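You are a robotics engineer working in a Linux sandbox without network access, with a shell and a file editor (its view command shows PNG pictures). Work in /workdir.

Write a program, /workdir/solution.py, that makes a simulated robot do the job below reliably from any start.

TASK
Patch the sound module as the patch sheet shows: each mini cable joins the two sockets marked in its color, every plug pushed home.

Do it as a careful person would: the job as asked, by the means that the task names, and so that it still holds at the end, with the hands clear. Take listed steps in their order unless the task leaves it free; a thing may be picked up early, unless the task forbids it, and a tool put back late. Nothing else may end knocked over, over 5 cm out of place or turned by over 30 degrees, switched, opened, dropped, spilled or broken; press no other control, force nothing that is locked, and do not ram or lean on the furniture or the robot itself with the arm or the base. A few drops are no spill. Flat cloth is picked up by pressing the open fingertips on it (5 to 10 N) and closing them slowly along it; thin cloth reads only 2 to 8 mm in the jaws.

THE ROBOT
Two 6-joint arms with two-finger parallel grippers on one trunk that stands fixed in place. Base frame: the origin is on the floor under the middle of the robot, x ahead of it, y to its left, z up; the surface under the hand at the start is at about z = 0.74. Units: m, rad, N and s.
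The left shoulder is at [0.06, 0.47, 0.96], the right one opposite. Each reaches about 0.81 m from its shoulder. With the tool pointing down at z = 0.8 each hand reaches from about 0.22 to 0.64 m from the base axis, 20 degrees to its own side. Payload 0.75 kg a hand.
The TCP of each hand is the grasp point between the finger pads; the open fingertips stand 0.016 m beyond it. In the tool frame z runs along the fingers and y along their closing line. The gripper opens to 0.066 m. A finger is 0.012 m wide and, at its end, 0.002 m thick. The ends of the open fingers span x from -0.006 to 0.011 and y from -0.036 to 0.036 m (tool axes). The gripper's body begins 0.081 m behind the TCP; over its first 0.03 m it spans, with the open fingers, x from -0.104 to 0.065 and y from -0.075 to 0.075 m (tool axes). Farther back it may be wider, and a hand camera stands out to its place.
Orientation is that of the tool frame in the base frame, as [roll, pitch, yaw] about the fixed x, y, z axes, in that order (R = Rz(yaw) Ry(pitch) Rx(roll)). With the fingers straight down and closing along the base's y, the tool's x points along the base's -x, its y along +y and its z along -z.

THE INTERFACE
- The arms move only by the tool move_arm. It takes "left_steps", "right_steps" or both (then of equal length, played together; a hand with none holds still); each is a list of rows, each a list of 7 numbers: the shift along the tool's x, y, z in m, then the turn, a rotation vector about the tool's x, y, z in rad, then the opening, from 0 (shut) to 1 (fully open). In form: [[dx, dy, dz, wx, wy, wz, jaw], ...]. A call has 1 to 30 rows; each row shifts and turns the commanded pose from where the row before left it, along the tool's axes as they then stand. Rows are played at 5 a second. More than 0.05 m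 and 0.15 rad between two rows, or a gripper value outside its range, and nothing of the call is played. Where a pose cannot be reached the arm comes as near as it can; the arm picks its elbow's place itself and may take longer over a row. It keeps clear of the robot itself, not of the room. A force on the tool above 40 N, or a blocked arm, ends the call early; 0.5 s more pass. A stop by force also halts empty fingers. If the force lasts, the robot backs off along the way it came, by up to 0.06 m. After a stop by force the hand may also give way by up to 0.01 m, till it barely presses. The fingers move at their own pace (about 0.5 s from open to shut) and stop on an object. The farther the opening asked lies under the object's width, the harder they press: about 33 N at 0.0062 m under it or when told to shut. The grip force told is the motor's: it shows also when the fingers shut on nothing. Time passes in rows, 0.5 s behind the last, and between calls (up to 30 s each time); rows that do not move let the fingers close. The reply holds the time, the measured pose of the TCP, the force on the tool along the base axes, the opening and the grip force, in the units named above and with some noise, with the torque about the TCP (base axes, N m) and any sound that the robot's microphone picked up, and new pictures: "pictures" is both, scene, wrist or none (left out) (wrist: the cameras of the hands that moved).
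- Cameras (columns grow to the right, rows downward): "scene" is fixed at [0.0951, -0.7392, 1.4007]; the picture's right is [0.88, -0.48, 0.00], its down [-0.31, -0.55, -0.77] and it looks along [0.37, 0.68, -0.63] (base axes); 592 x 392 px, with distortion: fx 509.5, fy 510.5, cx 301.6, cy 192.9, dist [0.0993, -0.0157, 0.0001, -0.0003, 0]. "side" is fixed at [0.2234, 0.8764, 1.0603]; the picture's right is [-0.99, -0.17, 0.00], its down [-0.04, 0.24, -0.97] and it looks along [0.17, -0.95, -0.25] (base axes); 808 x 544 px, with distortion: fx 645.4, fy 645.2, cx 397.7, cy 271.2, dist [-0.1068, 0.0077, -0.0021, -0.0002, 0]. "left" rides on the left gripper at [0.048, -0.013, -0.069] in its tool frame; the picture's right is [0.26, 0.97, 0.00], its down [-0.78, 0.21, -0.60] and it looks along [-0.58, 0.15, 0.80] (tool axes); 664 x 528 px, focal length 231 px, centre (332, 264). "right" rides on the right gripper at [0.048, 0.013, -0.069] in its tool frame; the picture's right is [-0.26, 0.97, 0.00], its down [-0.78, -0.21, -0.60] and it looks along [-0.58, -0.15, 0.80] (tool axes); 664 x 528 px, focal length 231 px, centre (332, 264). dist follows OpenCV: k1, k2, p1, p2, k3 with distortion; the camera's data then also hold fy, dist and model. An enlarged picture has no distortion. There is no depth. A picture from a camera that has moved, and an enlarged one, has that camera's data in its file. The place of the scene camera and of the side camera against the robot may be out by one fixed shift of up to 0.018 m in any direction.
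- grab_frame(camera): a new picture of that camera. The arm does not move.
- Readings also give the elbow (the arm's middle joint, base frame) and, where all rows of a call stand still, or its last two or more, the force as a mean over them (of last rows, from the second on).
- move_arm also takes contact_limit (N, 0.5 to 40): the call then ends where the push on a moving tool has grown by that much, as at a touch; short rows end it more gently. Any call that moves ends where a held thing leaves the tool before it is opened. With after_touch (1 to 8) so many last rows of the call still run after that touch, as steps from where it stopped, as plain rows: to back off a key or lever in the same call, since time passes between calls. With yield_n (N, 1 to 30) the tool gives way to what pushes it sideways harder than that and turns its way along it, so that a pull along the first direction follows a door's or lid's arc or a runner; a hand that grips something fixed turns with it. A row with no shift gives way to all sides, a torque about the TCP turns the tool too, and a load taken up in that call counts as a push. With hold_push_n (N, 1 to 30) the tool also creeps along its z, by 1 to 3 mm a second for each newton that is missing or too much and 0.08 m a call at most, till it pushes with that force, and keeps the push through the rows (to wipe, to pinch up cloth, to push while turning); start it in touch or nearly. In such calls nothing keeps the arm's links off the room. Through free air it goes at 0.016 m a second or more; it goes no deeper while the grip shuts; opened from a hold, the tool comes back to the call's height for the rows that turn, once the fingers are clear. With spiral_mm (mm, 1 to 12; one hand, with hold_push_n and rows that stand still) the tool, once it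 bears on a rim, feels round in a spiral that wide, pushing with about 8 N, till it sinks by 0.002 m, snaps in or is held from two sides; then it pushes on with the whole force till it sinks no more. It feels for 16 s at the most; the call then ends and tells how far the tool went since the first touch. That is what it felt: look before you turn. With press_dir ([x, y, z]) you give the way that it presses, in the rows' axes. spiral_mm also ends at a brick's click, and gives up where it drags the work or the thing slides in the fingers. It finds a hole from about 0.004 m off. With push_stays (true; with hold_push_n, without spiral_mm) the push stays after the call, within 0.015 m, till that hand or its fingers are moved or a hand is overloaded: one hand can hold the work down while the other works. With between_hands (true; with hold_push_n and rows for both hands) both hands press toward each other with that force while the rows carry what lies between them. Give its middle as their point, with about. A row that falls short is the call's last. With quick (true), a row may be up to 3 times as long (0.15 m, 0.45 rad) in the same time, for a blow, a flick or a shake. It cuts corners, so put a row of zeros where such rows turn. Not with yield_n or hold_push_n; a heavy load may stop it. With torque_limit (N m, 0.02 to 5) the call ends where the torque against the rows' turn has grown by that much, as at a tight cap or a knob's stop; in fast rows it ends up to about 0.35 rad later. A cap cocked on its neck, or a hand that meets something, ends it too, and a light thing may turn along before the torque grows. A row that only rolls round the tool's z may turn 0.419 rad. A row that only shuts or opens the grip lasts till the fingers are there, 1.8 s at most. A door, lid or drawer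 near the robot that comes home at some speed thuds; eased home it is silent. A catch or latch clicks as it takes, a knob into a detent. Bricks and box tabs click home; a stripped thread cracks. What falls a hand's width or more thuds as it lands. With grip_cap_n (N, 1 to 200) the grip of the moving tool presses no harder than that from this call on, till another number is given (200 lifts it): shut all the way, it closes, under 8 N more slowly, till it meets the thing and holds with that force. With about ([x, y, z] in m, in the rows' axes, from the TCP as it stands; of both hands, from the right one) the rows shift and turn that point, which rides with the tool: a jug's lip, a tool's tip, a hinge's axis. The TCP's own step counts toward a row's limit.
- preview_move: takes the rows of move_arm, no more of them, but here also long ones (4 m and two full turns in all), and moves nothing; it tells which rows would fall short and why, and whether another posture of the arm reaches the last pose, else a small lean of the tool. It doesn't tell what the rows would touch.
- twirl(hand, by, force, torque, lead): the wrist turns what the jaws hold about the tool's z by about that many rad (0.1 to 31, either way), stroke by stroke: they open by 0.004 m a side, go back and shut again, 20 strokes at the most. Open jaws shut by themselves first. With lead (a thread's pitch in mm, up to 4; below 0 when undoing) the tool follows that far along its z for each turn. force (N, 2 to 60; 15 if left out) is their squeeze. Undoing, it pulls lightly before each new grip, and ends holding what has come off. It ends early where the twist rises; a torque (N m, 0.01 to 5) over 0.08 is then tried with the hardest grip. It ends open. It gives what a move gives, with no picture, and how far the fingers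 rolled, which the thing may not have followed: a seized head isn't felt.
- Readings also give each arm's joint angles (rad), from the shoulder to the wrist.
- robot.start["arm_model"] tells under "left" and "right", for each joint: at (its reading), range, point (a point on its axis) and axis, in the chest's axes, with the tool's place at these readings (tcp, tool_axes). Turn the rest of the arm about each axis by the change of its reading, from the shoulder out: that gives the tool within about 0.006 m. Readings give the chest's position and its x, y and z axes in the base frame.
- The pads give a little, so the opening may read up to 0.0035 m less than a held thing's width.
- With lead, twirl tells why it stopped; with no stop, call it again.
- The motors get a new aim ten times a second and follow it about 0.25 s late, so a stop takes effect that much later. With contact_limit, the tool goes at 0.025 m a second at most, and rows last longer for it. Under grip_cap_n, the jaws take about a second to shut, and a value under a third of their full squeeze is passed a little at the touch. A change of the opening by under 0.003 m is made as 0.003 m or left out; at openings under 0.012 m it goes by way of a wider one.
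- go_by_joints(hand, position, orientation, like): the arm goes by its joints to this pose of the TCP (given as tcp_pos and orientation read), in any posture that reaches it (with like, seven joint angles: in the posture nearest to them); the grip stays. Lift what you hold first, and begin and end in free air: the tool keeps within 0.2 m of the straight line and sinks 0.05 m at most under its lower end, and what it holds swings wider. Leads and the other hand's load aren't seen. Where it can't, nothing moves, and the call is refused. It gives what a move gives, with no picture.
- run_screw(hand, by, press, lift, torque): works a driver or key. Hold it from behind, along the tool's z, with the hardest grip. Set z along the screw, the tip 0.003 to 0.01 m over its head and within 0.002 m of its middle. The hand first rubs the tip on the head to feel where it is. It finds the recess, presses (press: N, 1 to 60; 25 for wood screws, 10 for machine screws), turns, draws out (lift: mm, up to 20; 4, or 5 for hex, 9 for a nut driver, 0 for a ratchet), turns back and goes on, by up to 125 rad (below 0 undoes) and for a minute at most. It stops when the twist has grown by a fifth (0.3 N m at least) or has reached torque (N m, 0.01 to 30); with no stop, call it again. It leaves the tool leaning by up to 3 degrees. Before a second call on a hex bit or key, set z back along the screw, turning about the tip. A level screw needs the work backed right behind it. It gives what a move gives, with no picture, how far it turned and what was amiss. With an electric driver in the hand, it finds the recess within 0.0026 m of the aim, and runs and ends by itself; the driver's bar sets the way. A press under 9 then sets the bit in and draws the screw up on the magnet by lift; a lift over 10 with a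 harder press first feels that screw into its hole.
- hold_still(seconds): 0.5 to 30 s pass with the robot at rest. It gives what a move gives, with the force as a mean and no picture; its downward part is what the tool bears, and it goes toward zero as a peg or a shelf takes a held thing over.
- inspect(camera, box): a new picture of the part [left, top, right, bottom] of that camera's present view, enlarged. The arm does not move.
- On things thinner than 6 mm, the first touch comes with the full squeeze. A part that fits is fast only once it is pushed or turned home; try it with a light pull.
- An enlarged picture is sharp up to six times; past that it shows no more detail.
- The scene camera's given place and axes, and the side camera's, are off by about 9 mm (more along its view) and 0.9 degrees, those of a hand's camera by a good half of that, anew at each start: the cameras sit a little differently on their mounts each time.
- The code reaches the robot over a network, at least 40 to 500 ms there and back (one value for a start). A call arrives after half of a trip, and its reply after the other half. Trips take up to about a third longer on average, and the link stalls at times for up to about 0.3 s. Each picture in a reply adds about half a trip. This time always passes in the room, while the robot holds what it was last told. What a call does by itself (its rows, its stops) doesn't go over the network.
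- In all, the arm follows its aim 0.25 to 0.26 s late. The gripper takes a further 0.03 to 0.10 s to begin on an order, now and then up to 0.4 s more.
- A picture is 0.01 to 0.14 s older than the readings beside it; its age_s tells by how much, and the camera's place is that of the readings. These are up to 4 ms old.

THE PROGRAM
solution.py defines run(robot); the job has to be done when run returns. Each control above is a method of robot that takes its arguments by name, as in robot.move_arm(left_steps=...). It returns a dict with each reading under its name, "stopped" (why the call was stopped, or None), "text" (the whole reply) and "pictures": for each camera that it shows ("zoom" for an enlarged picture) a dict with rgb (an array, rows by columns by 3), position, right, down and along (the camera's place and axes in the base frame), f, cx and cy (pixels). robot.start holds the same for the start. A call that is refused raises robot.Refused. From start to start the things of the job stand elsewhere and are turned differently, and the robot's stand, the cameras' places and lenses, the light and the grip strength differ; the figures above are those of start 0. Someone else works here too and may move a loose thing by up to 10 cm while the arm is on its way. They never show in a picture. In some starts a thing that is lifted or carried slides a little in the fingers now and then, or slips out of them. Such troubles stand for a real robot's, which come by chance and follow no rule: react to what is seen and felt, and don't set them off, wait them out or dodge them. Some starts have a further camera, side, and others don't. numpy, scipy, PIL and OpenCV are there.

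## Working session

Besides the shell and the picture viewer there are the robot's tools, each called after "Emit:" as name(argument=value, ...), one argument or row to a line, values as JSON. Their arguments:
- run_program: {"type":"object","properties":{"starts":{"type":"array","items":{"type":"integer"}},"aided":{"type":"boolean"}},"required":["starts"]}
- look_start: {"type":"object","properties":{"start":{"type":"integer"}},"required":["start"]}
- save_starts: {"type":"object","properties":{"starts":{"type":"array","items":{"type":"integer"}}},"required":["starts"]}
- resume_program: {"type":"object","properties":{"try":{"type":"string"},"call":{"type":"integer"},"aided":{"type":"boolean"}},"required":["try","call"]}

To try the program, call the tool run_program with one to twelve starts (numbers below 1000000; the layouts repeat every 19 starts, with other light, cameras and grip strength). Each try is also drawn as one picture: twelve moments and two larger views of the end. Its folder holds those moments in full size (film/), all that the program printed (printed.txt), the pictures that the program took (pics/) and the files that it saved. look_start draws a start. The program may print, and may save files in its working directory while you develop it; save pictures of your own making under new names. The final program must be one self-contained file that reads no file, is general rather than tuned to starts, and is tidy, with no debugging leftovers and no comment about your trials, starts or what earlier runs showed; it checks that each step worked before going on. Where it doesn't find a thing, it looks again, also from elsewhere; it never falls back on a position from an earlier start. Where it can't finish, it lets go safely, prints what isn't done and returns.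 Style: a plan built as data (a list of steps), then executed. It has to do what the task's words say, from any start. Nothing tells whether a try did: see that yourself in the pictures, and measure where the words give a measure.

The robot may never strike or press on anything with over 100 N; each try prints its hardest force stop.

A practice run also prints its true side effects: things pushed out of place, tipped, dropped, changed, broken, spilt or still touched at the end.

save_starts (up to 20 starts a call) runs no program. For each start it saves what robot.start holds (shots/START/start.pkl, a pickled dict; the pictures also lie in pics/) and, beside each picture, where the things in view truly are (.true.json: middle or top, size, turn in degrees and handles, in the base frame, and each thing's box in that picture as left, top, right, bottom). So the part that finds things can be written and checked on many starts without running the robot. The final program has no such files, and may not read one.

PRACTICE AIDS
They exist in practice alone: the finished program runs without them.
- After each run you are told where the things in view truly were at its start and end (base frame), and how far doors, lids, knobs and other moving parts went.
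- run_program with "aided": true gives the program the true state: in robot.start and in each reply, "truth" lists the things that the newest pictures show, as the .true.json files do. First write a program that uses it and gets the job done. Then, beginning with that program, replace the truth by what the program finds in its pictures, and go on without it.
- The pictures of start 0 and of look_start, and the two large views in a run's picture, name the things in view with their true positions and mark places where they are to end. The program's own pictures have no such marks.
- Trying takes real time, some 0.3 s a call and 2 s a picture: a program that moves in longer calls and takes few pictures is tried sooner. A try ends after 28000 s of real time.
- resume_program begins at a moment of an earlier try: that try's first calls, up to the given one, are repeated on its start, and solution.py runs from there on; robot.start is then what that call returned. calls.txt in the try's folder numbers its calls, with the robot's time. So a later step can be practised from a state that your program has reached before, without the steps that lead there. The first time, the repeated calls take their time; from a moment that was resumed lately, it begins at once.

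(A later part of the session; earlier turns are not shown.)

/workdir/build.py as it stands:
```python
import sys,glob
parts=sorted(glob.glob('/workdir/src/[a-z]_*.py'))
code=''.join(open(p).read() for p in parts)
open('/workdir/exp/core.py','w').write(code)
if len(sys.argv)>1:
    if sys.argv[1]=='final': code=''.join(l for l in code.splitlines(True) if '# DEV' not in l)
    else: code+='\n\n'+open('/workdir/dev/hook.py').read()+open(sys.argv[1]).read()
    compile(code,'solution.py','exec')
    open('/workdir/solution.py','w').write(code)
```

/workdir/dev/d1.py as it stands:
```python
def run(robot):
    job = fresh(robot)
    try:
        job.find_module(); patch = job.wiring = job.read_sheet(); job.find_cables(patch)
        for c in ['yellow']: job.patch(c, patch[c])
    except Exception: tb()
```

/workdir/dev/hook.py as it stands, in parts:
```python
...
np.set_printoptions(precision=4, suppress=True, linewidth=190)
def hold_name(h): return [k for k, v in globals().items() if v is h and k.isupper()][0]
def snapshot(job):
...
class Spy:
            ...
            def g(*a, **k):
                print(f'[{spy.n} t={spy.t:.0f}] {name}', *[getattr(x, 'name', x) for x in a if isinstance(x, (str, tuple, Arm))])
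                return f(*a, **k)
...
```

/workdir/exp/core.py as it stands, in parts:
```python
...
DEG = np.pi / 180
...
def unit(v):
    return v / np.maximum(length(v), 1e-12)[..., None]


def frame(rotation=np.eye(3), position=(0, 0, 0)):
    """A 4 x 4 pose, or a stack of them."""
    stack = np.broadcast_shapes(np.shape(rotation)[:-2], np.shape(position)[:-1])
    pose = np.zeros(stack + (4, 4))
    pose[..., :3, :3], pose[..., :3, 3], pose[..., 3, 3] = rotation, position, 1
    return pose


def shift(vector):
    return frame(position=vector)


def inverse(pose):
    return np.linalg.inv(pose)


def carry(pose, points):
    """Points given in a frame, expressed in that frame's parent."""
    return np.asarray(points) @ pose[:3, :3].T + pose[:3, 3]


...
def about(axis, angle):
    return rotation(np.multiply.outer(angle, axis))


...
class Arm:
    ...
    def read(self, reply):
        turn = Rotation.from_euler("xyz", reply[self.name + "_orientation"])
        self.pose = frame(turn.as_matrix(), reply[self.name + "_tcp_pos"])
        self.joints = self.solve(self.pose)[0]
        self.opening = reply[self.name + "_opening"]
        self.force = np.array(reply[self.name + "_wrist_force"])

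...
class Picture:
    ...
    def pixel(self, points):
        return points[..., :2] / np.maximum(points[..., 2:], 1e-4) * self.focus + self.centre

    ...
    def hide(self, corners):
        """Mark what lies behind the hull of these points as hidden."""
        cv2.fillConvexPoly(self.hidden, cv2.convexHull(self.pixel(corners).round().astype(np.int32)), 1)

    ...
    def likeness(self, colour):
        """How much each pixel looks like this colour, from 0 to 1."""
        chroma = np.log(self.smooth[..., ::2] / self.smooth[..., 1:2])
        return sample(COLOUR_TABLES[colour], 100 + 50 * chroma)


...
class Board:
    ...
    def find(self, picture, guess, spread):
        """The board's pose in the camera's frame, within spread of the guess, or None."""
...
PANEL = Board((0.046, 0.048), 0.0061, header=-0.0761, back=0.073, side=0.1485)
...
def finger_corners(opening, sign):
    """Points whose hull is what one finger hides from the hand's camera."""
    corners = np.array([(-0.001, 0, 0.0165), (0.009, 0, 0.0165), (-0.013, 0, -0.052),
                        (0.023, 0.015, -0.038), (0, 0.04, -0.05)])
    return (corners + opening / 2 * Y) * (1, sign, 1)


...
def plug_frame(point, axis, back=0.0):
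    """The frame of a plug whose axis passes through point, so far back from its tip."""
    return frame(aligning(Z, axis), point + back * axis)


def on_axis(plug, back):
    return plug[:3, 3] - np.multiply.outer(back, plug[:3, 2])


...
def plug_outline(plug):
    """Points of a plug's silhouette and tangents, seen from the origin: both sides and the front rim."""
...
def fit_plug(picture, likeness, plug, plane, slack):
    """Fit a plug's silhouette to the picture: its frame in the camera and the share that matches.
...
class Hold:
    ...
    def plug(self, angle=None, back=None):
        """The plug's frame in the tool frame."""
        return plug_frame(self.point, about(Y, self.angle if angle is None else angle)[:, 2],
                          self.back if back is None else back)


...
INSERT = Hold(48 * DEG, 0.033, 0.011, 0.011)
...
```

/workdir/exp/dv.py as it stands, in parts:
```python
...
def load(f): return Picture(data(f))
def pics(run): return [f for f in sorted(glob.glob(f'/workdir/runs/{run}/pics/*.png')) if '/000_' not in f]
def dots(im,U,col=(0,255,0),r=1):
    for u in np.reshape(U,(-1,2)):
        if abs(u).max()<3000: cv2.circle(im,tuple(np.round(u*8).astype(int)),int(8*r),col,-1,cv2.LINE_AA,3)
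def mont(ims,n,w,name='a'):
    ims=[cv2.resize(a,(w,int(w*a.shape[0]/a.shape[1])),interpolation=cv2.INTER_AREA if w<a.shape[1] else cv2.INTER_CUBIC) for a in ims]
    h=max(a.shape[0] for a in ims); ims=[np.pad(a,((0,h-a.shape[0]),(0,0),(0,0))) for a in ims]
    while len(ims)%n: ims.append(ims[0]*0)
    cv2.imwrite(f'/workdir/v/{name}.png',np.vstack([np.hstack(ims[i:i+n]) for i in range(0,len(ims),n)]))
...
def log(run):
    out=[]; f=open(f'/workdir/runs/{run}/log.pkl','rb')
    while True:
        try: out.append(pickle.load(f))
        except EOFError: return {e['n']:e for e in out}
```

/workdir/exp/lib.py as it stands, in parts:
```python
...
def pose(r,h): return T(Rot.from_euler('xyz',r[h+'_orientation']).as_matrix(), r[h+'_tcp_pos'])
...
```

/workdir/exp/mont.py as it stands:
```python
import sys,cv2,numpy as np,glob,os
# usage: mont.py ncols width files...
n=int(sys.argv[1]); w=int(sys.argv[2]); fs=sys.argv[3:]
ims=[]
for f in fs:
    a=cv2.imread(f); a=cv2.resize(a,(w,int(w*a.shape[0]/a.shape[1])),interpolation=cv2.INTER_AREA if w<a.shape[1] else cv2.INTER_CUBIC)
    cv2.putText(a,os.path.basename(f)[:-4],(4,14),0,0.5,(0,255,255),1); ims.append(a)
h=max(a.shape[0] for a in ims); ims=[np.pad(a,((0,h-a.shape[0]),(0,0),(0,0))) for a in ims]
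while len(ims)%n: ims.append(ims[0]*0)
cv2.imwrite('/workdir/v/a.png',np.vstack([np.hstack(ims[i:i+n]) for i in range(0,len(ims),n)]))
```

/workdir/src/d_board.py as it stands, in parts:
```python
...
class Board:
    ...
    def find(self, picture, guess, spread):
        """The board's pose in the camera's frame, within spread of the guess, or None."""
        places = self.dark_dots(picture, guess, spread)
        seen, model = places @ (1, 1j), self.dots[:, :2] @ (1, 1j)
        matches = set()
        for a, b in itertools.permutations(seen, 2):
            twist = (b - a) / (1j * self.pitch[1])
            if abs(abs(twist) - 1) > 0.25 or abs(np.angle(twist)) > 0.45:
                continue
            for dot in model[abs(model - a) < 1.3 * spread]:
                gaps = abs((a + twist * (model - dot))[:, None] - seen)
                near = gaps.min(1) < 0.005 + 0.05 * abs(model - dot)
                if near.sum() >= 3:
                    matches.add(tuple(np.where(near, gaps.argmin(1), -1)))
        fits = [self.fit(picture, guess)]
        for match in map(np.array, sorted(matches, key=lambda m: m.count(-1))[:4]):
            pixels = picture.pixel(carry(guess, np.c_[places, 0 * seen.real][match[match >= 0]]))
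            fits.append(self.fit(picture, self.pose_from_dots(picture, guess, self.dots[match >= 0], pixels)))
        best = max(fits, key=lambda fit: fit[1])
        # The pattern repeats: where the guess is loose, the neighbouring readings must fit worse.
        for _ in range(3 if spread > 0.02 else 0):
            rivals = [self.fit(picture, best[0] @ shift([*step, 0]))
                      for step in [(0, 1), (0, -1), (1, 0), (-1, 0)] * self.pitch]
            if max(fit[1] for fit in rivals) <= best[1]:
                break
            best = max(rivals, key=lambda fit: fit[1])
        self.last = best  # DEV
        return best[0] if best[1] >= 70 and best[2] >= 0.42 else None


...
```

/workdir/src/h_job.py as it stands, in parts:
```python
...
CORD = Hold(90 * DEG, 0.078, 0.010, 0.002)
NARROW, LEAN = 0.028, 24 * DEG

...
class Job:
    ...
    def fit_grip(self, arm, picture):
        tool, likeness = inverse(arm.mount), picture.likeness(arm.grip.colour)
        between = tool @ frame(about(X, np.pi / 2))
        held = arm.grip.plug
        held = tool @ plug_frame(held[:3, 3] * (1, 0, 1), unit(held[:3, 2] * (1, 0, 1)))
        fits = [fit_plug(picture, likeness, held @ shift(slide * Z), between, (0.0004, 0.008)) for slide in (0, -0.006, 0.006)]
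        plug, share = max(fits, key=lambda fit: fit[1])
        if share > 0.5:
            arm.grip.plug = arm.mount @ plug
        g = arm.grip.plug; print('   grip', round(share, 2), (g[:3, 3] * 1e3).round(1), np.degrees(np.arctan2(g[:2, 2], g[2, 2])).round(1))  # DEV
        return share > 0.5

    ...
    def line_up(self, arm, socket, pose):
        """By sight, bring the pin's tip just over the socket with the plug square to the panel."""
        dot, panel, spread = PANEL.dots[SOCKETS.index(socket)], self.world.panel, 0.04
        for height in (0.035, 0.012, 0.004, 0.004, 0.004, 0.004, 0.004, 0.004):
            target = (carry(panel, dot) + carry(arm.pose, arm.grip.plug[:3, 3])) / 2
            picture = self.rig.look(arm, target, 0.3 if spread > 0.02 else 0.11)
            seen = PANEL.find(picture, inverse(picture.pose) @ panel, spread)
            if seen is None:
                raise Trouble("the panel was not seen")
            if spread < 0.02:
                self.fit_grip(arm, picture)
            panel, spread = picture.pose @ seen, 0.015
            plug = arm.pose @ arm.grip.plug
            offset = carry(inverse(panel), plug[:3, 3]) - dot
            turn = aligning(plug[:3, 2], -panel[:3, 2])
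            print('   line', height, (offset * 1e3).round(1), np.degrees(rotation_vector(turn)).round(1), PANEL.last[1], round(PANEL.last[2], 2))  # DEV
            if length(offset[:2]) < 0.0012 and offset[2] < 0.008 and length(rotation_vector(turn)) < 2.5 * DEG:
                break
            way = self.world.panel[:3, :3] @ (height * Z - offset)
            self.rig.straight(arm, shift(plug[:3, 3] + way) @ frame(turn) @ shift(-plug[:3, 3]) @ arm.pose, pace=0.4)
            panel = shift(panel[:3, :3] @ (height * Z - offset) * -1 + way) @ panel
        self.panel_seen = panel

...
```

View /workdir/v/a.png

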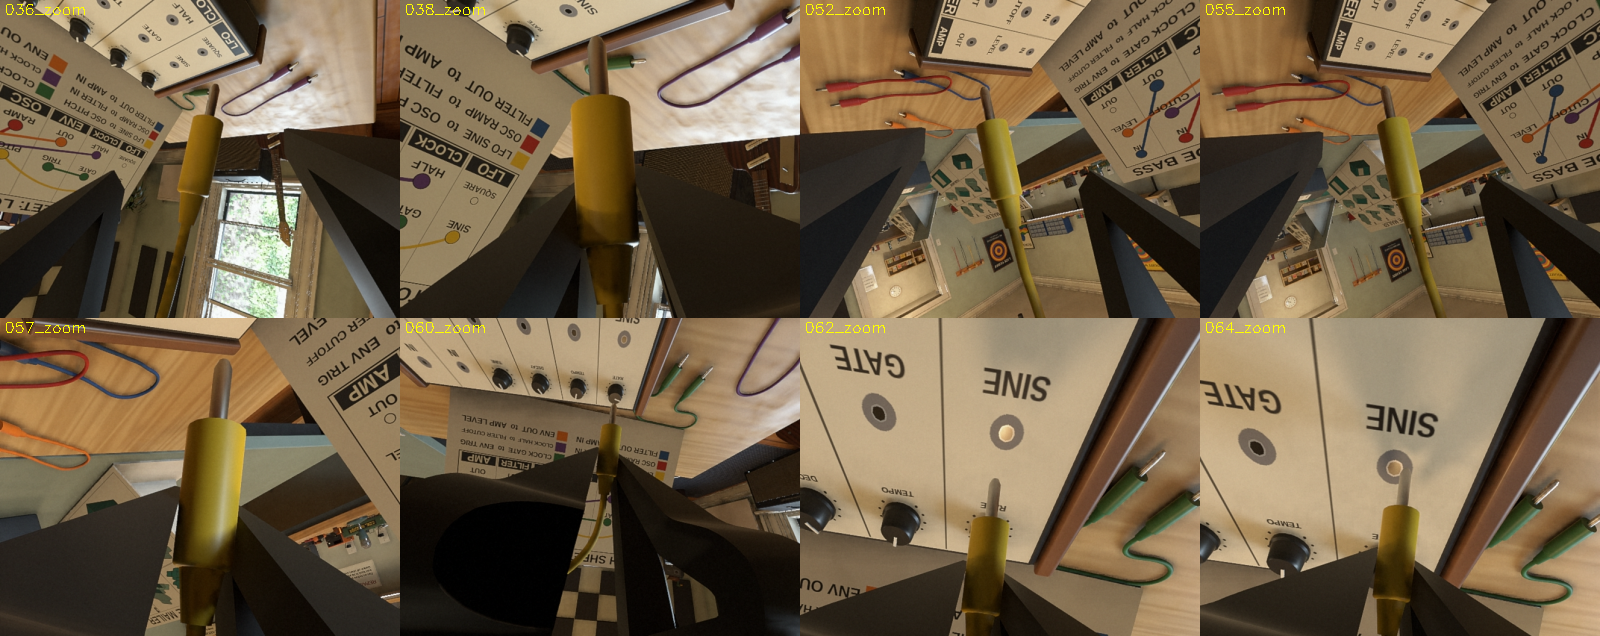

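```bash
cd /workdir && cat exp/t4.py | head -20; cat > solution.py <<'E'
def run(robot):
    r = robot.grab_frame(camera='side')
    print([(t['centre'], t['yaw'], t.get('tilt')) for t in r['truth'] if t['name'] == 'yellow mini plug'])
    robot.inspect(camera='side', box=[200,150,500,400]); robot.inspect(camera='scene', box=[100,0,400,200]); robot.grab_frame(camera='left')
E
wc -l runs/018_start0/calls.txt
```

```text
from dv import *
import core
def drawplug(im,p,plug,col=(0,255,0)):
    dots(im,p.pixel(plug_outline(plug)[0]),col,1.2); dots(im,p.pixel(plug[:3,3]),(255,255,0),1.5)
if __name__=='__main__':
  ims=[]; st_={}
  for s in range(10):
    F=pics(f'011_start{s}'); st=pickle.load(open(f'/workdir/shots/{s}/start.pkl','rb')); o=''
    for h,f,f0 in(('left',F[3],F[0]),('right',F[5],F[1])):
        a=Arm(h,st)
        for g in (Picture(st['pictures'][h]),load(f0)):
            m=find_mount(g,a.mount,0.066); o+=' '+(str(((m[:3,3]-a.mount[:3,3])*1e3).round(1)) if m is not None else 'None')
        p=load(f); im=p.rgb[:,:,::-1].copy(); C=p.pose; d=C[:3,:3]@p.ray(p.size/2.); c=C[:3,3]+d*(0.7455-C[2,3])/d[2]; pl=inverse(C)@shift(c); t=time.time()
        for col in COLOURS:
            L=p.likeness(col)
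            for g in spot_plugs(p,L,pl,0.22,np.pi,[1]):
                q,sc=fit_plug(p,L,g,pl,(0.015,0.12)); W=C@q
                drawplug(im,p,q,(0,255,0) if sc>0.5 else (0,0,255))
                if sc==0: continue
                st_.setdefault(col,[]).append(np.log(np.median(sample(p.smooth,p.pixel(on_axis(q,np.linspace(.017,.037,9)))),0)))
53 runs/018_start0/calls.txt
```

Emit:
resume_program(
  try="018_start0",
  call=52,
  aided=true,
)

```text
start 0: the program ran to its end; ended at 73 s after 4 calls; force stops 0; side effects: yellow mini a is still touched; picture: runs/019_start0/film.png
truly, at the start (base frame, m): yellow mini cable middle [0.493, 0.395, 0.742]; yellow mini plug middle [0.394, 0.391, 0.745], turned -76.0 degrees; yellow mini plug middle [0.403, 0.354, 0.745], turned -76.0 degrees; green mini cable middle [0.554, 0.212, 0.742]; green mini plug middle [0.501, 0.23, 0.745], turned -100.0 degrees; green mini plug middle [0.494, 0.192, 0.745], turned -100.0 degrees; red mini cable middle [0.402, -0.258, 0.747]; red mini plug middle [0.305, -0.271, 0.745], turned -70.0 degrees; red mini plug middle [0.318, -0.306, 0.745], turned -70.0 degrees; purple mini cable middle [0.44, 0.289, 0.742]; purple mini plug middle [0.345, 0.263, 0.745], turned -64.0 degrees; purple mini plug middle [0.361, 0.229, 0.745], turned -64.0 degrees; blue mini cable middle [0.491, -0.252, 0.742]; blue mini plug middle [0.406, -0.2, 0.745], turned -110.0 degrees; blue mini plug middle [0.393, -0.236, 0.745], turned -110.0 degrees; orange mini cable middle [0.488, -0.416, 0.742]
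truly, at the end (base frame, m): yellow mini cable middle [0.399, -0.07, 0.893]; yellow mini plug middle [0.367, -0.02, 0.91], turned 119.0 degrees; yellow mini plug middle [0.366, -0.075, 0.764], turned 138.0 degrees; green mini cable middle [0.554, 0.212, 0.742]; green mini plug middle [0.501, 0.23, 0.745], turned -100.0 degrees; green mini plug middle [0.494, 0.192, 0.745], turned -100.0 degrees; red mini cable middle [0.402, -0.258, 0.747]; red mini plug middle [0.305, -0.271, 0.745], turned -70.0 degrees; red mini plug middle [0.318, -0.306, 0.745], turned -70.0 degrees; purple mini cable middle [0.44, 0.289, 0.742]; purple mini plug middle [0.345, 0.263, 0.745], turned -64.0 degrees; purple mini plug middle [0.361, 0.229, 0.745], turned -64.0 degrees; blue mini cable middle [0.491, -0.252, 0.742]; blue mini plug middle [0.406, -0.2, 0.745], turned -110.0 degrees; blue mini plug middle [0.393, -0.236, 0.745], turned -110.0 degrees; orange mini cable middle [0.488, -0.416, 0.742]
[([0.367, -0.02, 0.91], 119.0, 2), ([0.366, -0.075, 0.764], 138.0, 12)]
```

```bash
cd /workdir && cat >> exp/dv.py <<'E'
def drawplug(im,p,plug,col=(0,255,0),r=1.5):
    dots(im,p.pixel(plug_outline(plug)[0]),col,r); dots(im,p.pixel(plug[:3,3]),(255,255,0),2)
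class O: pass
def shots(run):
    """(n, entry, file) for each picture call of a run"""
    L=log(run); own=[e for n,e in sorted(L.items()) if e['name'] in('inspect','grab_frame')]; F=pics(run)
    return [(e['n'],e,f) for e,f in zip(own[::-1],F[::-1])][::-1]
def seen(e,f):
    a=O(); vars(a).update([a for a in e['arms'] if a['name']==e['kw']['camera']][0]); p=load(f); p.pose=a.pose@a.mount
    if a.grip: g=O(); vars(g).update(a.grip); a.grip=g
    for sign in [-a.side] if a.grip else [-1,1]: p.hide(carry(inverse(a.mount),finger_corners(a.opening,sign)))
    return a,p
def ang(g): return np.degrees(np.arctan2(g[:2,2],g[2,2])).round(1)
E
cat > exp/t5.py <<'E'
from dv import *
ims=[]
for run in ('016_start0','018_start0'):
  for n,e,f in shots(run):
    a,p=seen(e,f)
    if not a.grip or p.focus<700: continue
    tool=inverse(a.mount); L=p.likeness('yellow'); im=p.rgb[:,:,::-1].copy(); im[p.hidden>0]//=2
    im=(255*(im/255.)**0.7).astype(np.uint8)
    for th in (30,48,60):
        q,sc=fit_plug(p,L,tool@INSERT.plug(th*DEG),tool@frame(about(X,np.pi/2)),(0.0004,0.008)); g=a.mount@q
        print(n,th,round(sc,2),(g[:3,3]*1e3).round(1),ang(g))
        if th==48: found,hits,sh=fit_plug.last; dots(im,found[sh],(0,0,255),2.5); drawplug(im,p,q)
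    ims.append(im)
mont(ims,3,560)
E
cd exp && python3 t5.py
```

```text
29 30 0.72 [28.5 -0.7 24.5] [49.2 -0.6]
29 48 0.72 [28.5 -0.6 24.4] [49.2 -0.6]
29 60 0.72 [28.5 -0.6 24.4] [49.2 -0.6]
31 30 0 [21.5  0.6 37.1] [15.5  0.2]
31 48 0.53 [21.6  0.7 36.8] [15.6  0.3]
31 60 0.56 [21.5  0.7 36.5] [15.4  0.2]
```

View /workdir/v/a.png

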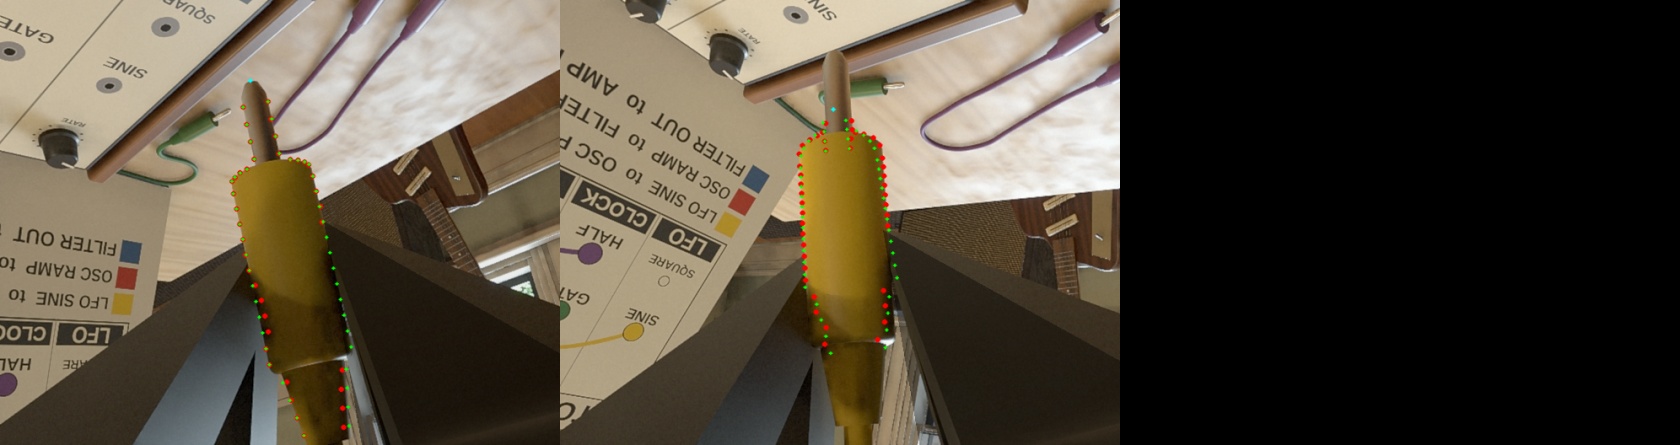

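```bash
cd /workdir/exp && python3 - <<'E'
from dv import *
for run in ('016_start0','018_start0'):
    L=log(run); print(run,[(n,[round(a['opening']*1e3,1) for a in e['arms']]) for n,e in L.items() if n in (17,18,19,20,29,30,31,32,33,34,47,48,49,50,51,52,53)])
print(L[53]['text'][:900])
E
ls /workdir/runs/018_start0/pics | tail -4
```

```text
016_start0 [(17, [9.5, 66.1]), (18, [9.5, 66.1]), (19, [9.5, 66.1]), (20, [9.5, 66.1]), (29, [9.5, 9.4]), (30, [9.5, 9.4]), (31, [9.5, 9.5]), (32, [9.5, 9.5]), (33, [66.1, 9.5]), (34, [66.1, 9.5]), (47, [66.1, 9.5]), (48, [66.1, 9.5]), (49, [66.1, 9.5])]
018_start0 [(17, [9.5, 66.1]), (18, [9.5, 66.1]), (19, [9.5, 66.1]), (20, [9.5, 66.1]), (29, [9.5, 66.1]), (30, [9.5, 66.1]), (31, [9.5, 9.5]), (32, [9.5, 9.5]), (33, [9.5, 9.5]), (34, [9.5, 9.5]), (47, [9.5, 9.5]), (48, [9.5, 9.5]), (49, [9.4, 9.5]), (50, [9.4, 9.5]), (51, [9.4, 9.5]), (52, [9.4, 9.5]), (53, [9.4, 9.5])]
1.83 times; it has an f, cx and cy of its own
062_zoom.json
062_zoom.png
064_zoom.json
064_zoom.png
```

```bash
cd /workdir/exp && cat >> dv.py <<'E'
def shots(run):
    L=log(run); own=[e for n,e in sorted(L.items()) if e['name'] in('inspect','grab_frame')]; F=[f for f in pics(run)]
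    return [(e['n'],e,f) for e,f in zip(own[::-1],F[::-1])][::-1]
E
cat > t5.py <<'E'
from dv import *
ims=[]
for run in ('016_start0','018_start0'):
  for n,e,f in shots(run):
    a,p=seen(e,f)
    if not a.grip or p.focus<400: continue
    tool=inverse(a.mount); L=p.likeness('yellow'); im=p.rgb[:,:,::-1].copy(); im[p.hidden>0]//=2
    im=(255*(im/255.)**0.7).astype(np.uint8)
    for th in (38,48):
        q,sc=fit_plug(p,L,tool@INSERT.plug(th*DEG),tool@frame(about(X,np.pi/2)),(0.002,0.2)); g=a.mount@q
        print(n,f[-12:],round(p.focus),th,round(sc,2),(g[:3,3]*1e3).round(1),ang(g),(on_axis(g,0.033)*1e3).round(1))
        if th==48: found,hits,sh=fit_plug.last; dots(im,found[sh],(0,0,255),2.5); drawplug(im,p,q)
    ims.append(im)
mont(ims,3,520)
E
python3 t5.py
```

```text
29 035_zoom.png 733 38 0.72 [27.8 -0.8 24.8] [46.  -1.4] [ 4.  -0.2  1.9]
29 035_zoom.png 733 48 0.72 [27.8 -0.8 25. ] [46.6 -1.2] [ 3.9 -0.3  2.3]
31 038_zoom.png 743 38 0.78 [31.6  3.9 26.6] [48.3 12.4] [ 7.2 -0.9  4.9]
31 038_zoom.png 743 48 0.78 [31.6  3.9 26.5] [48.4 12.4] [ 7.2 -0.9  4.9]
47 057_zoom.png 670 38 0.75 [32.4 -2.8 25.4] [50.1 -9.7] [7.2 0.8 4.3]
47 057_zoom.png 670 48 0.75 [32.4 -2.8 25.4] [50.1 -9.7] [7.2 0.8 4.4]
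51 062_zoom.png 434 38 0.94 [31.7 -2.3 26.8] [48. -8.] [7.3 0.8 4.8]
51 062_zoom.png 434 48 0.94 [31.7 -2.3 26.8] [48.1 -8.1] [7.3 0.8 4.8]
53 064_zoom.png 423 38 0.97 [31.5 -2.1 27. ] [47.2 -7.6] [7.4 0.8 4.7]
53 064_zoom.png 423 48 0.97 [31.5 -2.2 27. ] [47.3 -7.6] [7.4 0.8 4.7]
```

View /workdir/v/a.png

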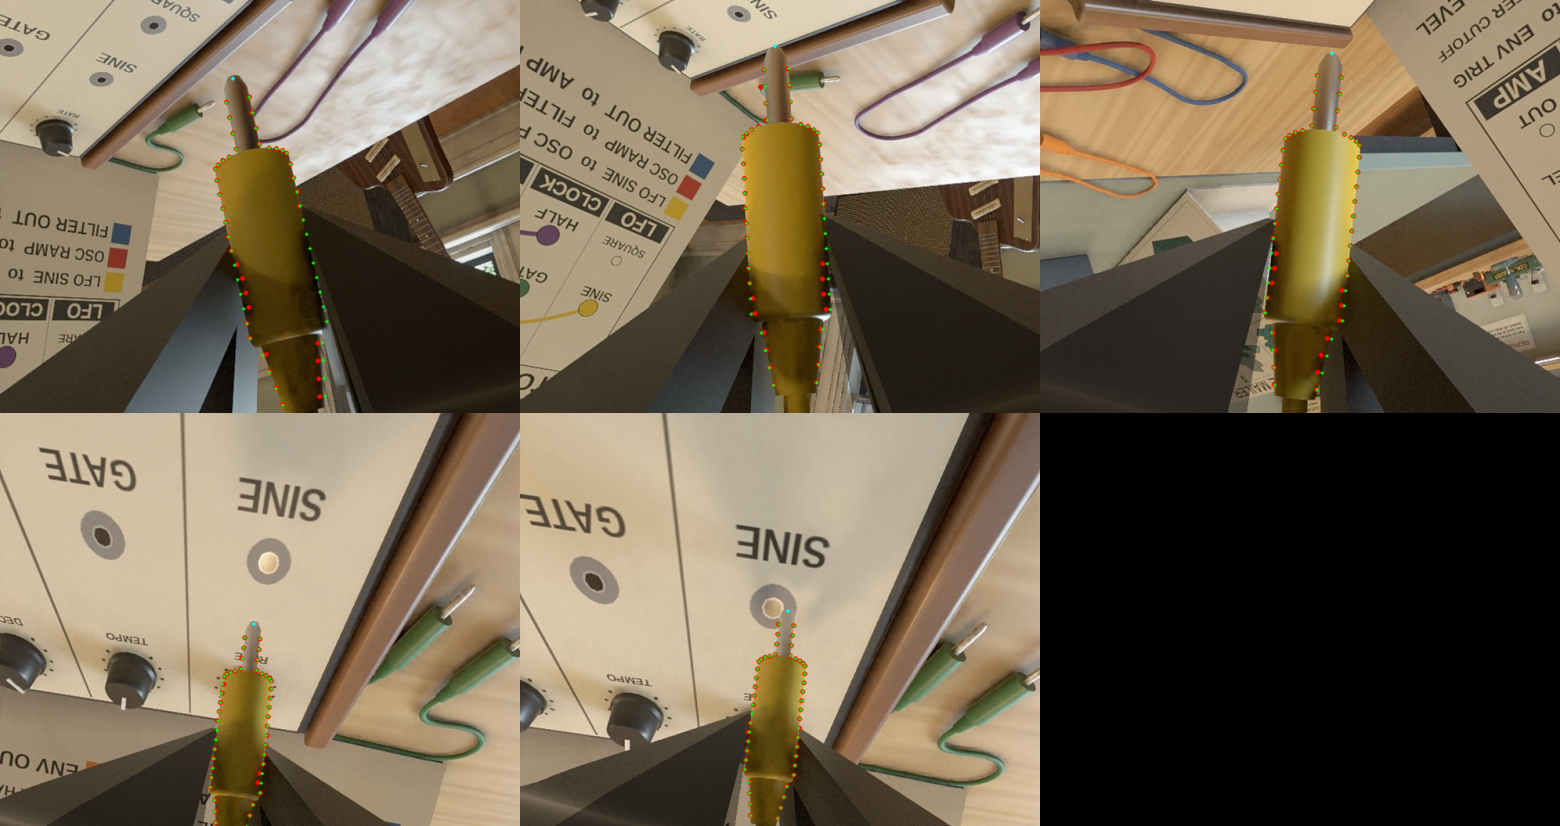

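```bash
cd /workdir && python3 - <<'E'
p='/workdir/src/h_job.py'; s=open(p).read()
s=s.replace('''        held = arm.grip.plug
        held = tool @ plug_frame(held[:3, 3] * (1, 0, 1), unit(held[:3, 2] * (1, 0, 1)))
        fits = [fit_plug(picture, likeness, held @ shift(slide * Z), between, (0.0004, 0.008)) for slide in (0, -0.006, 0.006)]
''','''        fits = [fit_plug(picture, likeness, tool @ arm.grip.plug @ shift(slide * Z), between, (0.002, 0.2))
                for slide in (0, -0.006, 0.006)]
''')
s=s.replace("NARROW, LEAN = 0.028, 24 * DEG","NARROW, LEAN = 0.028, 21 * DEG")
s=s.replace("0.3 if spread > 0.02 else 0.11","0.3 if spread > 0.02 else 0.13")
open(p,'w').write(s)
p='/workdir/src/d_board.py'; s=open(p).read()
s=s.replace("best[1] >= 70 and","best[1] >= (70 if spread > 0.02 else 30) and")
open(p,'w').write(s)
p='/workdir/dev/hook.py'; s=open(p).read()
s=s.replace("def hold_name(h)","import builtins\ndef print(*a, **k):\n    with open('out.txt', 'a') as f: builtins.print(*a, file=f, **k)\ndef hold_name(h)")
open(p,'w').write(s)
E
sed -i "s/for c in \['yellow'\]/for c in ['yellow', 'green']/" dev/d1.py; python3 build.py dev/d1.py
```

```text
(no output)
```

Emit:
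run_program(
  starts=[0,1,2],
  aided=true,
)

```text
start 0: the program ran to its end; ended at 73 s after 53 calls; force stops 0; side effects: yellow mini a is still touched; yellow mini b is still touched; yellow mini a does not stay where it was left; picture: runs/020_start0/film.png
truly, at the start (base frame, m): yellow mini cable middle [0.493, 0.395, 0.742]; yellow mini plug middle [0.394, 0.391, 0.745], turned -76.0 degrees; yellow mini plug middle [0.403, 0.354, 0.745], turned -76.0 degrees; green mini cable middle [0.554, 0.212, 0.742]; green mini plug middle [0.501, 0.23, 0.745], turned -100.0 degrees; green mini plug middle [0.494, 0.192, 0.745], turned -100.0 degrees; red mini cable middle [0.402, -0.258, 0.747]; red mini plug middle [0.305, -0.271, 0.745], turned -70.0 degrees; red mini plug middle [0.318, -0.306, 0.745], turned -70.0 degrees; purple mini cable middle [0.44, 0.289, 0.742]; purple mini plug middle [0.345, 0.263, 0.745], turned -64.0 degrees; purple mini plug middle [0.361, 0.229, 0.745], turned -64.0 degrees; blue mini cable middle [0.491, -0.252, 0.742]; blue mini plug middle [0.406, -0.2, 0.745], turned -110.0 degrees; blue mini plug middle [0.393, -0.236, 0.745], turned -110.0 degrees; orange mini cable middle [0.488, -0.416, 0.742]
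truly, at the end (base frame, m): yellow mini cable middle [0.504, 0.026, 0.949]; yellow mini plug middle [0.493, -0.046, 0.913], turned 105.0 degrees; yellow mini plug middle [0.44, 0.111, 0.907], turned -49.0 degrees; green mini cable middle [0.554, 0.212, 0.742]; green mini plug middle [0.501, 0.23, 0.745], turned -100.0 degrees; green mini plug middle [0.494, 0.192, 0.745], turned -100.0 degrees; red mini cable middle [0.402, -0.258, 0.747]; red mini plug middle [0.305, -0.271, 0.745], turned -70.0 degrees; red mini plug middle [0.318, -0.306, 0.745], turned -70.0 degrees; purple mini cable middle [0.44, 0.289, 0.742]; purple mini plug middle [0.345, 0.263, 0.745], turned -64.0 degrees; purple mini plug middle [0.361, 0.229, 0.745], turned -64.0 degrees; blue mini cable middle [0.491, -0.252, 0.742]; blue mini plug middle [0.406, -0.2, 0.745], turned -110.0 degrees; blue mini plug middle [0.393, -0.236, 0.745], turned -110.0 degrees; orange mini cable middle [0.488, -0.416, 0.742]

start 1: the program ran to its end; ended at 74 s after 54 calls; force stops 1, the hardest at 44 N; side effects: yellow mini a is still touched; yellow mini b is still touched; picture: runs/020_start1/film.png
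truly, at the start (base frame, m): yellow mini cable middle [0.414, 0.289, 0.742]; yellow mini plug middle [0.315, 0.285, 0.745], turned -77.0 degrees; yellow mini plug middle [0.324, 0.248, 0.745], turned -77.0 degrees; green mini cable middle [0.445, 0.129, 0.744]; green mini plug middle [0.347, 0.141, 0.746], turned -87.0 degrees; green mini plug middle [0.35, 0.103, 0.745], turned -86.0 degrees; red mini cable middle [0.502, -0.425, 0.742]; red mini plug middle [0.422, -0.367, 0.745], turned -115.0 degrees; red mini plug middle [0.406, -0.401, 0.745], turned -115.0 degrees; purple mini cable middle [0.368, 0.151, 0.742]; purple mini plug middle [0.272, 0.175, 0.745], turned -92.0 degrees; purple mini plug middle [0.27, 0.137, 0.745], turned -92.0 degrees; blue mini cable middle [0.414, -0.298, 0.742]; blue mini plug middle [0.317, -0.317, 0.745], turned -68.0 degrees; blue mini plug middle [0.331, -0.352, 0.745], turned -68.0 degrees; orange mini cable middle [0.38, -0.383, 0.746]
truly, at the end (base frame, m): yellow mini cable middle [0.397, -0.064, 0.906]; yellow mini plug middle [0.37, 0.02, 0.841], turned 53.0 degrees; yellow mini plug middle [0.418, -0.12, 0.917], turned 107.0 degrees; green mini cable middle [0.445, 0.129, 0.744]; green mini plug middle [0.347, 0.141, 0.746], turned -87.0 degrees; green mini plug middle [0.35, 0.103, 0.745], turned -86.0 degrees; red mini cable middle [0.502, -0.425, 0.742]; red mini plug middle [0.422, -0.367, 0.745], turned -115.0 degrees; red mini plug middle [0.406, -0.401, 0.745], turned -115.0 degrees; purple mini cable middle [0.368, 0.151, 0.742]; purple mini plug middle [0.272, 0.175, 0.745], turned -92.0 degrees; purple mini plug middle [0.27, 0.137, 0.745], turned -92.0 degrees; blue mini cable middle [0.414,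 -0.298, 0.742]; blue mini plug middle [0.317, -0.317, 0.745], turned -68.0 degrees; blue mini plug middle [0.331, -0.352, 0.745], turned -68.0 degrees; orange mini cable middle [0.38, -0.383, 0.746]

start 2: the program ran to its end; ended at 104 s after 61 calls; force stops 0; side effects: yellow mini a is still touched; yellow mini a does not stay where it was left; picture: runs/020_start2/film.png
truly, at the start (base frame, m): yellow mini cable middle [0.45, 0.451, 0.742]; yellow mini plug middle [0.351, 0.452, 0.745], turned -79.0 degrees; yellow mini plug middle [0.358, 0.415, 0.745], turned -79.0 degrees; green mini cable middle [0.405, 0.241, 0.742]; green mini plug middle [0.311, 0.273, 0.745], turned -98.0 degrees; green mini plug middle [0.306, 0.235, 0.745], turned -98.0 degrees; red mini cable middle [0.508, -0.262, 0.743]; red mini plug middle [0.418, -0.223, 0.745], turned -103.0 degrees; red mini plug middle [0.409, -0.259, 0.746], turned -100.0 degrees; purple mini cable middle [0.387, 0.347, 0.742]; purple mini plug middle [0.287, 0.347, 0.745], turned -79.0 degrees; purple mini plug middle [0.295, 0.31, 0.745], turned -79.0 degrees; blue mini cable middle [0.407, -0.263, 0.745]; blue mini plug middle [0.338, -0.189, 0.745], turned -129.0 degrees; blue mini plug middle [0.32, -0.221, 0.745], turned -125.0 degrees; orange mini cable middle [0.403, -0.307, 0.742]
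truly, at the end (base frame, m): yellow mini cable middle [0.431, 0.073, 0.905]; yellow mini plug middle [0.376, 0.017, 0.915], turned 113.0 degrees; yellow mini plug middle [0.415, 0.157, 0.796], turned -68.0 degrees; green mini cable middle [0.405, 0.241, 0.742]; green mini plug middle [0.311, 0.273, 0.745], turned -98.0 degrees; green mini plug middle [0.306, 0.235, 0.745], turned -98.0 degrees; red mini cable middle [0.508, -0.262, 0.743]; red mini plug middle [0.418, -0.223, 0.745], turned -103.0 degrees; red mini plug middle [0.409, -0.259, 0.746], turned -100.0 degrees; purple mini cable middle [0.387, 0.347, 0.742]; purple mini plug middle [0.287, 0.347, 0.745], turned -79.0 degrees; purple mini plug middle [0.295, 0.31, 0.745], turned -79.0 degrees; blue mini cable middle [0.407, -0.263, 0.745]; blue mini plug middle [0.338, -0.189, 0.745], turned -129.0 degrees; blue mini plug middle [0.32, -0.221, 0.745], turned -125.0 degrees; orange mini cable middle [0.403, -0.307, 0.742]
```

```bash
cd /workdir && for s in 0 1 2; do echo "== $s"; grep -v '   take' runs/020_start$s/out.txt | cut -c1-420; done
```

```text
== 0
yellow [((1, 0), 'left'), ((1, 3), 'right')]
[8 t=8] pick yellow
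[18 t=31] take_hanging left
   grip 0.76 [31.5  3.  27. ] [48.   9.9]
[35 t=47] take_hanging right
   grip 0.7 [30.4 -1.  26.9] [48.9 -4.5]
[51 t=68] plug_in left (1, 0) (1, 3)
Traceback (most recent call last):
  File "solution.py", line 1128, in plug_in
    self.line_up(arm, socket, pose)
    ~~~~~~~~~~~~^^^^^^^^^^^^^^^^^^^
  File "solution.py", line 1142, in line_up
    raise Trouble("the panel was not seen")
<run_path>.Trouble: the panel was not seen

== 1
yellow [((1, 0), 'left'), ((1, 3), 'right')]
[8 t=9] pick yellow
[20 t=32] take_hanging left
   grip 0.84 [31.6  1.  30.1] [45.1  3.7]
[35 t=47] take_hanging right
   grip 0.78 [30.1  2.  29.4] [47.6  3.8]
[50 t=67] plug_in left (1, 0) (1, 3)
   line 0.035 [-20.1  15.   92.7] [ 2.4 -5.9 -0. ] 213 0.9
Traceback (most recent call last):
  File "solution.py", line 1128, in plug_in
    self.line_up(arm, socket, pose)
    ~~~~~~~~~~~~^^^^^^^^^^^^^^^^^^^
  File "solution.py", line 1142, in line_up
    raise Trouble("the panel was not seen")
<run_path>.Trouble: the panel was not seen

== 2
yellow [((1, 0), 'left'), ((1, 3), 'right')]
[8 t=10] pick yellow
[18 t=34] take_hanging left
   grip 0.81 [29.3 -0.2 25.3] [51.5  1. ]
[33 t=54] take_hanging right
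   grip 0.81 [32.6 -3.6 25.1] [ 53.  -13.2]
[47 t=76] plug_in left (1, 0) (1, 3)
   line 0.035 [-27.   -4.6  95.8] [ 2.8 -1.1 -0. ] 111 0.83
   grip 0.78 [32.2 -3.1 26.1] [ 51.8 -11.3]
   line 0.012 [ 2.4 -0.6 31.4] [-0.6  1.5  0.1] 76 0.84
   grip 0.81 [31.5 -2.9 27.4] [ 49.4 -10.3]
   line 0.004 [ 0.7 -0.2  9.6] [0.3 2.3 0.1] 94 0.85
   grip 0.79 [32.  -3.  26.4] [ 51.2 -10.8]
   line 0.004 [-0.7 -0.3  3.2] [-0.6 -2.1 -0.1] 95 0.8
   push ["left joints allow a turn about the tool's z of: [5.411, -0.698]", 'the left tool went since the first touch: [0.0023, 0.0012, -0.0134]', 'heard: snap', 'stopped in row 3 (left hand): it sank and bears again, or is held from two sides; the commanded pose is now the measured one'] stopped in row 3 (left hand): it sank and bears again, or is held from two sides; the commanded pose is now the measured one [-7. 
   grip 0.77 [31.7 -1.  19.2] [52.8 -5.1]
   seated [ -0.    0.2 -13.8]
[59 t=99] plug_in right (1, 3)
Traceback (most recent call last):
  File "solution.py", line 1128, in plug_in
    self.line_up(arm, socket, pose)
    ~~~~~~~~~~~~^^^^^^^^^^^^^^^^^^^
  File "solution.py", line 1142, in line_up
    raise Trouble("the panel was not seen")
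<run_path>.Trouble: the panel was not seen
```

```bash
cd /workdir && python3 exp/mont.py 4 400 $(ls runs/020_start0/pics/*.png | tail -1) $(ls runs/020_start1/pics/*.png | tail -2) $(ls runs/020_start2/pics/*.png | tail -2) $(ls runs/020_start[012]/film/11*); grep -n -i "stop\|force" runs/020_start1/calls.txt; cd exp; python3 - <<'E'
from dv import *
L=log('020_start1')
for n,e in L.items():
    if 'stopped' in e['text']: print(n,e['text'][e['text'].index('stopped'):][:200])
E
```

```text
18 stopped in row 1 (left hand): the force on the tool passed its limit at 44 N (the readings are from after the stop); the commanded pose is now the measured one
```

View /workdir/v/a.png

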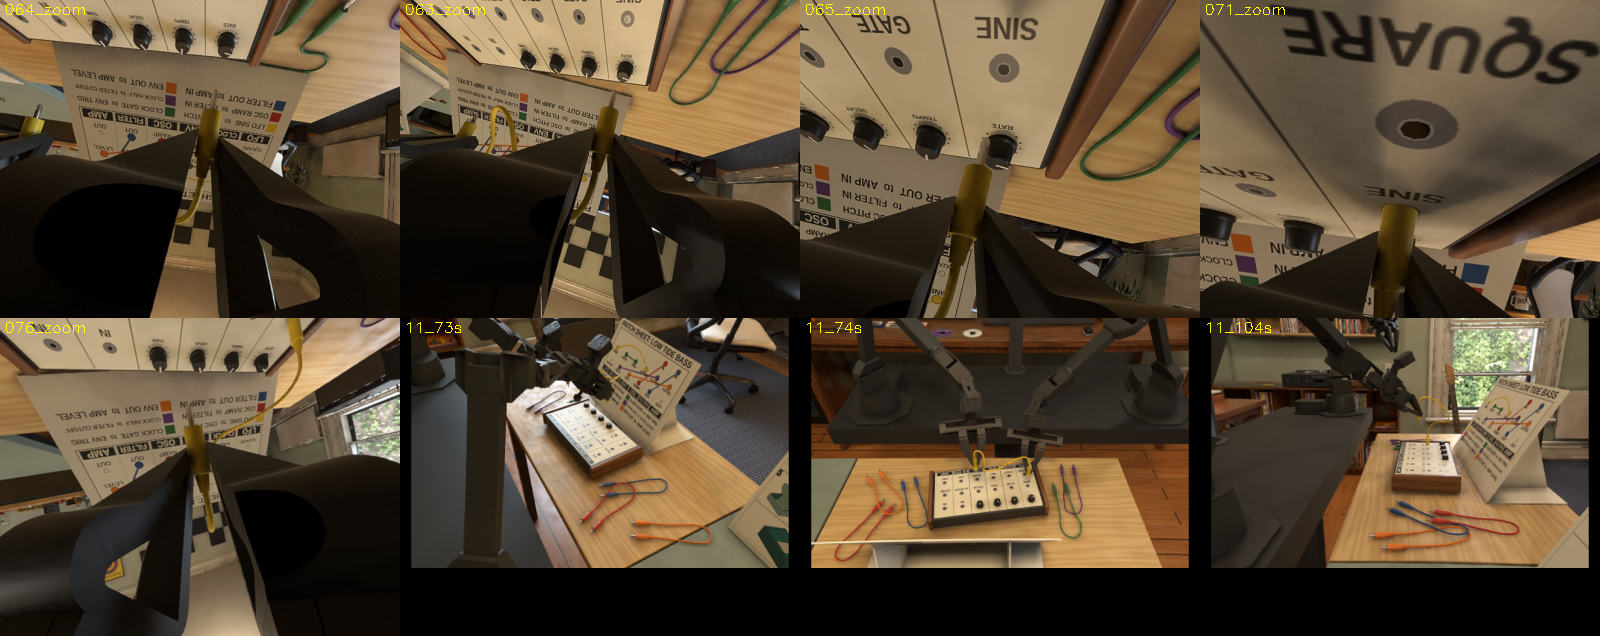

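```bash
cd /workdir/exp; python3 - <<'E'
from dv import *
for s in (0,1,2):
  L=log(f'020_start{s}')
  for n in range(13,21):
    e=L[n]; a=e['arms'][0]
    print(s,n,e['name'],len(e['kw'].get('left_steps',[])),'before:',a['pose'][:3,3],a['force'],round(a['opening'],4),a['lead'].round(3))
n,e,f=shots('020_start1')[-1]; a,p=seen(e,f)
n0,e0,f0=shots('020_start1')[-2]; a0,p0=seen(e0,f0)
P=p0.pose@PANEL.find(p0,inverse(p0.pose)@e0['world']['panel'],0.04); print(P[:3,3],e0['world']['panel'][:3,3])
im=p.rgb[:,:,::-1].copy(); dots(im,p.pixel(carry(inverse(p.pose)@P,PANEL.edges[:,:3])),(0,0,255),2)
print(PANEL.find(p,inverse(p.pose)@P,0.015),PANEL.last[1:]); dots(im,p.pixel(carry(PANEL.last[0],PANEL.edges[:,:3])),(0,255,0),2)
mont([im],1,664)
E
```

```text
0 13 move_arm 2 before: [0.4048 0.3507 0.8307] [ 1.3 -0.6  2.2] 0.04 [-0.004  0.015  0.008  0.005 -0.005 -0.004]
0 14 inspect 0 before: [0.4079 0.3542 0.7783] [-3.3  1.1  1.7] 0.04 [ 0.004  0.013 -0.004 -0.004 -0.006  0.004]
0 15 move_arm 4 before: [0.4079 0.3542 0.7783] [-3.3  1.1  1.7] 0.04 [ 0.004  0.013 -0.004 -0.004 -0.006  0.004]
0 16 move_arm 1 before: [0.4074 0.3563 0.7565] [-2.   0.7 12.3] 0.0277 [ 0.003  0.017  0.008  0.005 -0.006 -0.004]
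0 17 move_arm 6 before: [0.4083 0.3541 0.7564] [-0.2 -2.7 10. ] 0.0095 [ 0.003  0.017  0.008  0.005 -0.006 -0.004]
0 18 move_arm 17 before: [0.4091 0.3575 0.8147] [-0.9 -0.6 -3.5] 0.0095 [-0.004 -0.017 -0.004  0.002  0.001 -0.004]
0 19 move_arm 18 before: [0.4059 0.3581 1.2023] [ 0.7 -0.5 -3.6] 0.0095 [ 0.004 -0.007 -0.008 -0.004  0.003  0.001]
0 20 hold_still 0 before: [0.245  0.0006 1.2575] [ 2.1 -4.9  2.8] 0.0095 [ 0.004 -0.017 -0.002 -0.005  0.001  0.004]
1 13 move_arm 2 before: [0.324  0.3033 0.8221] [ 4.1 -0.8 -2.2] 0.0401 [-0.002 -0.017  0.002  0.005 -0.003 -0.004]
1 14 inspect 0 before: [0.3233 0.291  0.7758] [-2.6  1.4  2.3] 0.0401 [-0.004  0.008 -0.005  0.005 -0.004 -0.004]
1 15 move_arm 1 before: [0.3233 0.291  0.7758] [-2.6  1.4  2.3] 0.0401 [-0.004  0.008 -0.005  0.005 -0.004 -0.004]
1 16 inspect 0 before: [0.3188 0.2877 0.7752] [ 2.9 -2.8 -3.2] 0.0401 [-0.004 -0.017  0.004  0.005  0.006 -0.004]
1 17 move_arm 4 before: [0.3188 0.2877 0.7752] [ 2.9 -2.8 -3.2] 0.0401 [-0.004 -0.017  0.004  0.005  0.006 -0.004]
1 18 move_arm 1 before: [0.3203 0.2852 0.7555] [-4.8  3.4 11.4] 0.0286 [ 0.001  0.017 -0.008 -0.004 -0.006  0.004]
1 19 move_arm 6 before: [0.3201 0.2889 0.7549] [-1.  -2.   4.5] 0.0095 [ 0.001  0.017 -0.008 -0.004 -0.006  0.004]
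1 20 move_arm 17 before: [0.3184 0.2922 0.8178] [-0.2 -0.2 -3.5] 0.0095 [-0.004 -0.004 -0.008 -0.004 -0.006 -0.004]
2 13 move_arm 2 before: [0.3625 0.4172 0.8284] [0.7 0.6 2. ] 0.0399 [-0.004  0.017  0.004  0.005 -0.006 -0.004]
2 14 inspect 0 before: [0.3612 0.4148 0.7804] [0.7 0.8 2. ] 0.0399 [-0.     0.017  0.002  0.005 -0.006  0.   ]
2 15 move_arm 3 before: [0.3612 0.4148 0.7804] [0.7 0.8 2. ] 0.0399 [-0.     0.017  0.002  0.005 -0.006  0.   ]
2 16 move_arm 1 before: [0.3623 0.4167 0.7565] [-9.2  0.1 15.4] 0.0277 [ 0.004  0.017 -0.008  0.004 -0.006  0.002]
2 17 move_arm 6 before: [0.3633 0.4151 0.7563] [-8.3 -2.4 14.8] 0.0095 [ 0.004  0.017 -0.008  0.004 -0.006  0.002]
2 18 move_arm 17 before: [0.3621 0.4175 0.813 ] [-0.4 -0.1 -3.6] 0.0095 [-0.002 -0.017 -0.008  0.003  0.006 -0.004]
2 19 move_arm 20 before: [0.3608 0.4189 1.2017] [ 0.3 -0.3 -3.4] 0.0095 [-0.004 -0.014 -0.005 -0.     0.001  0.   ]
2 20 hold_still 0 before: [0.2469 0.0032 1.2404] [ 0.6 -0.1  1.7] 0.0095 [ 0.004  0.     0.008 -0.005 -0.006  0.004]
[ 0.3833 -0.1114  0.786 ] [ 0.3827 -0.1042  0.785 ]
None (np.int64(20), np.float64(0.1652892561983471))
```

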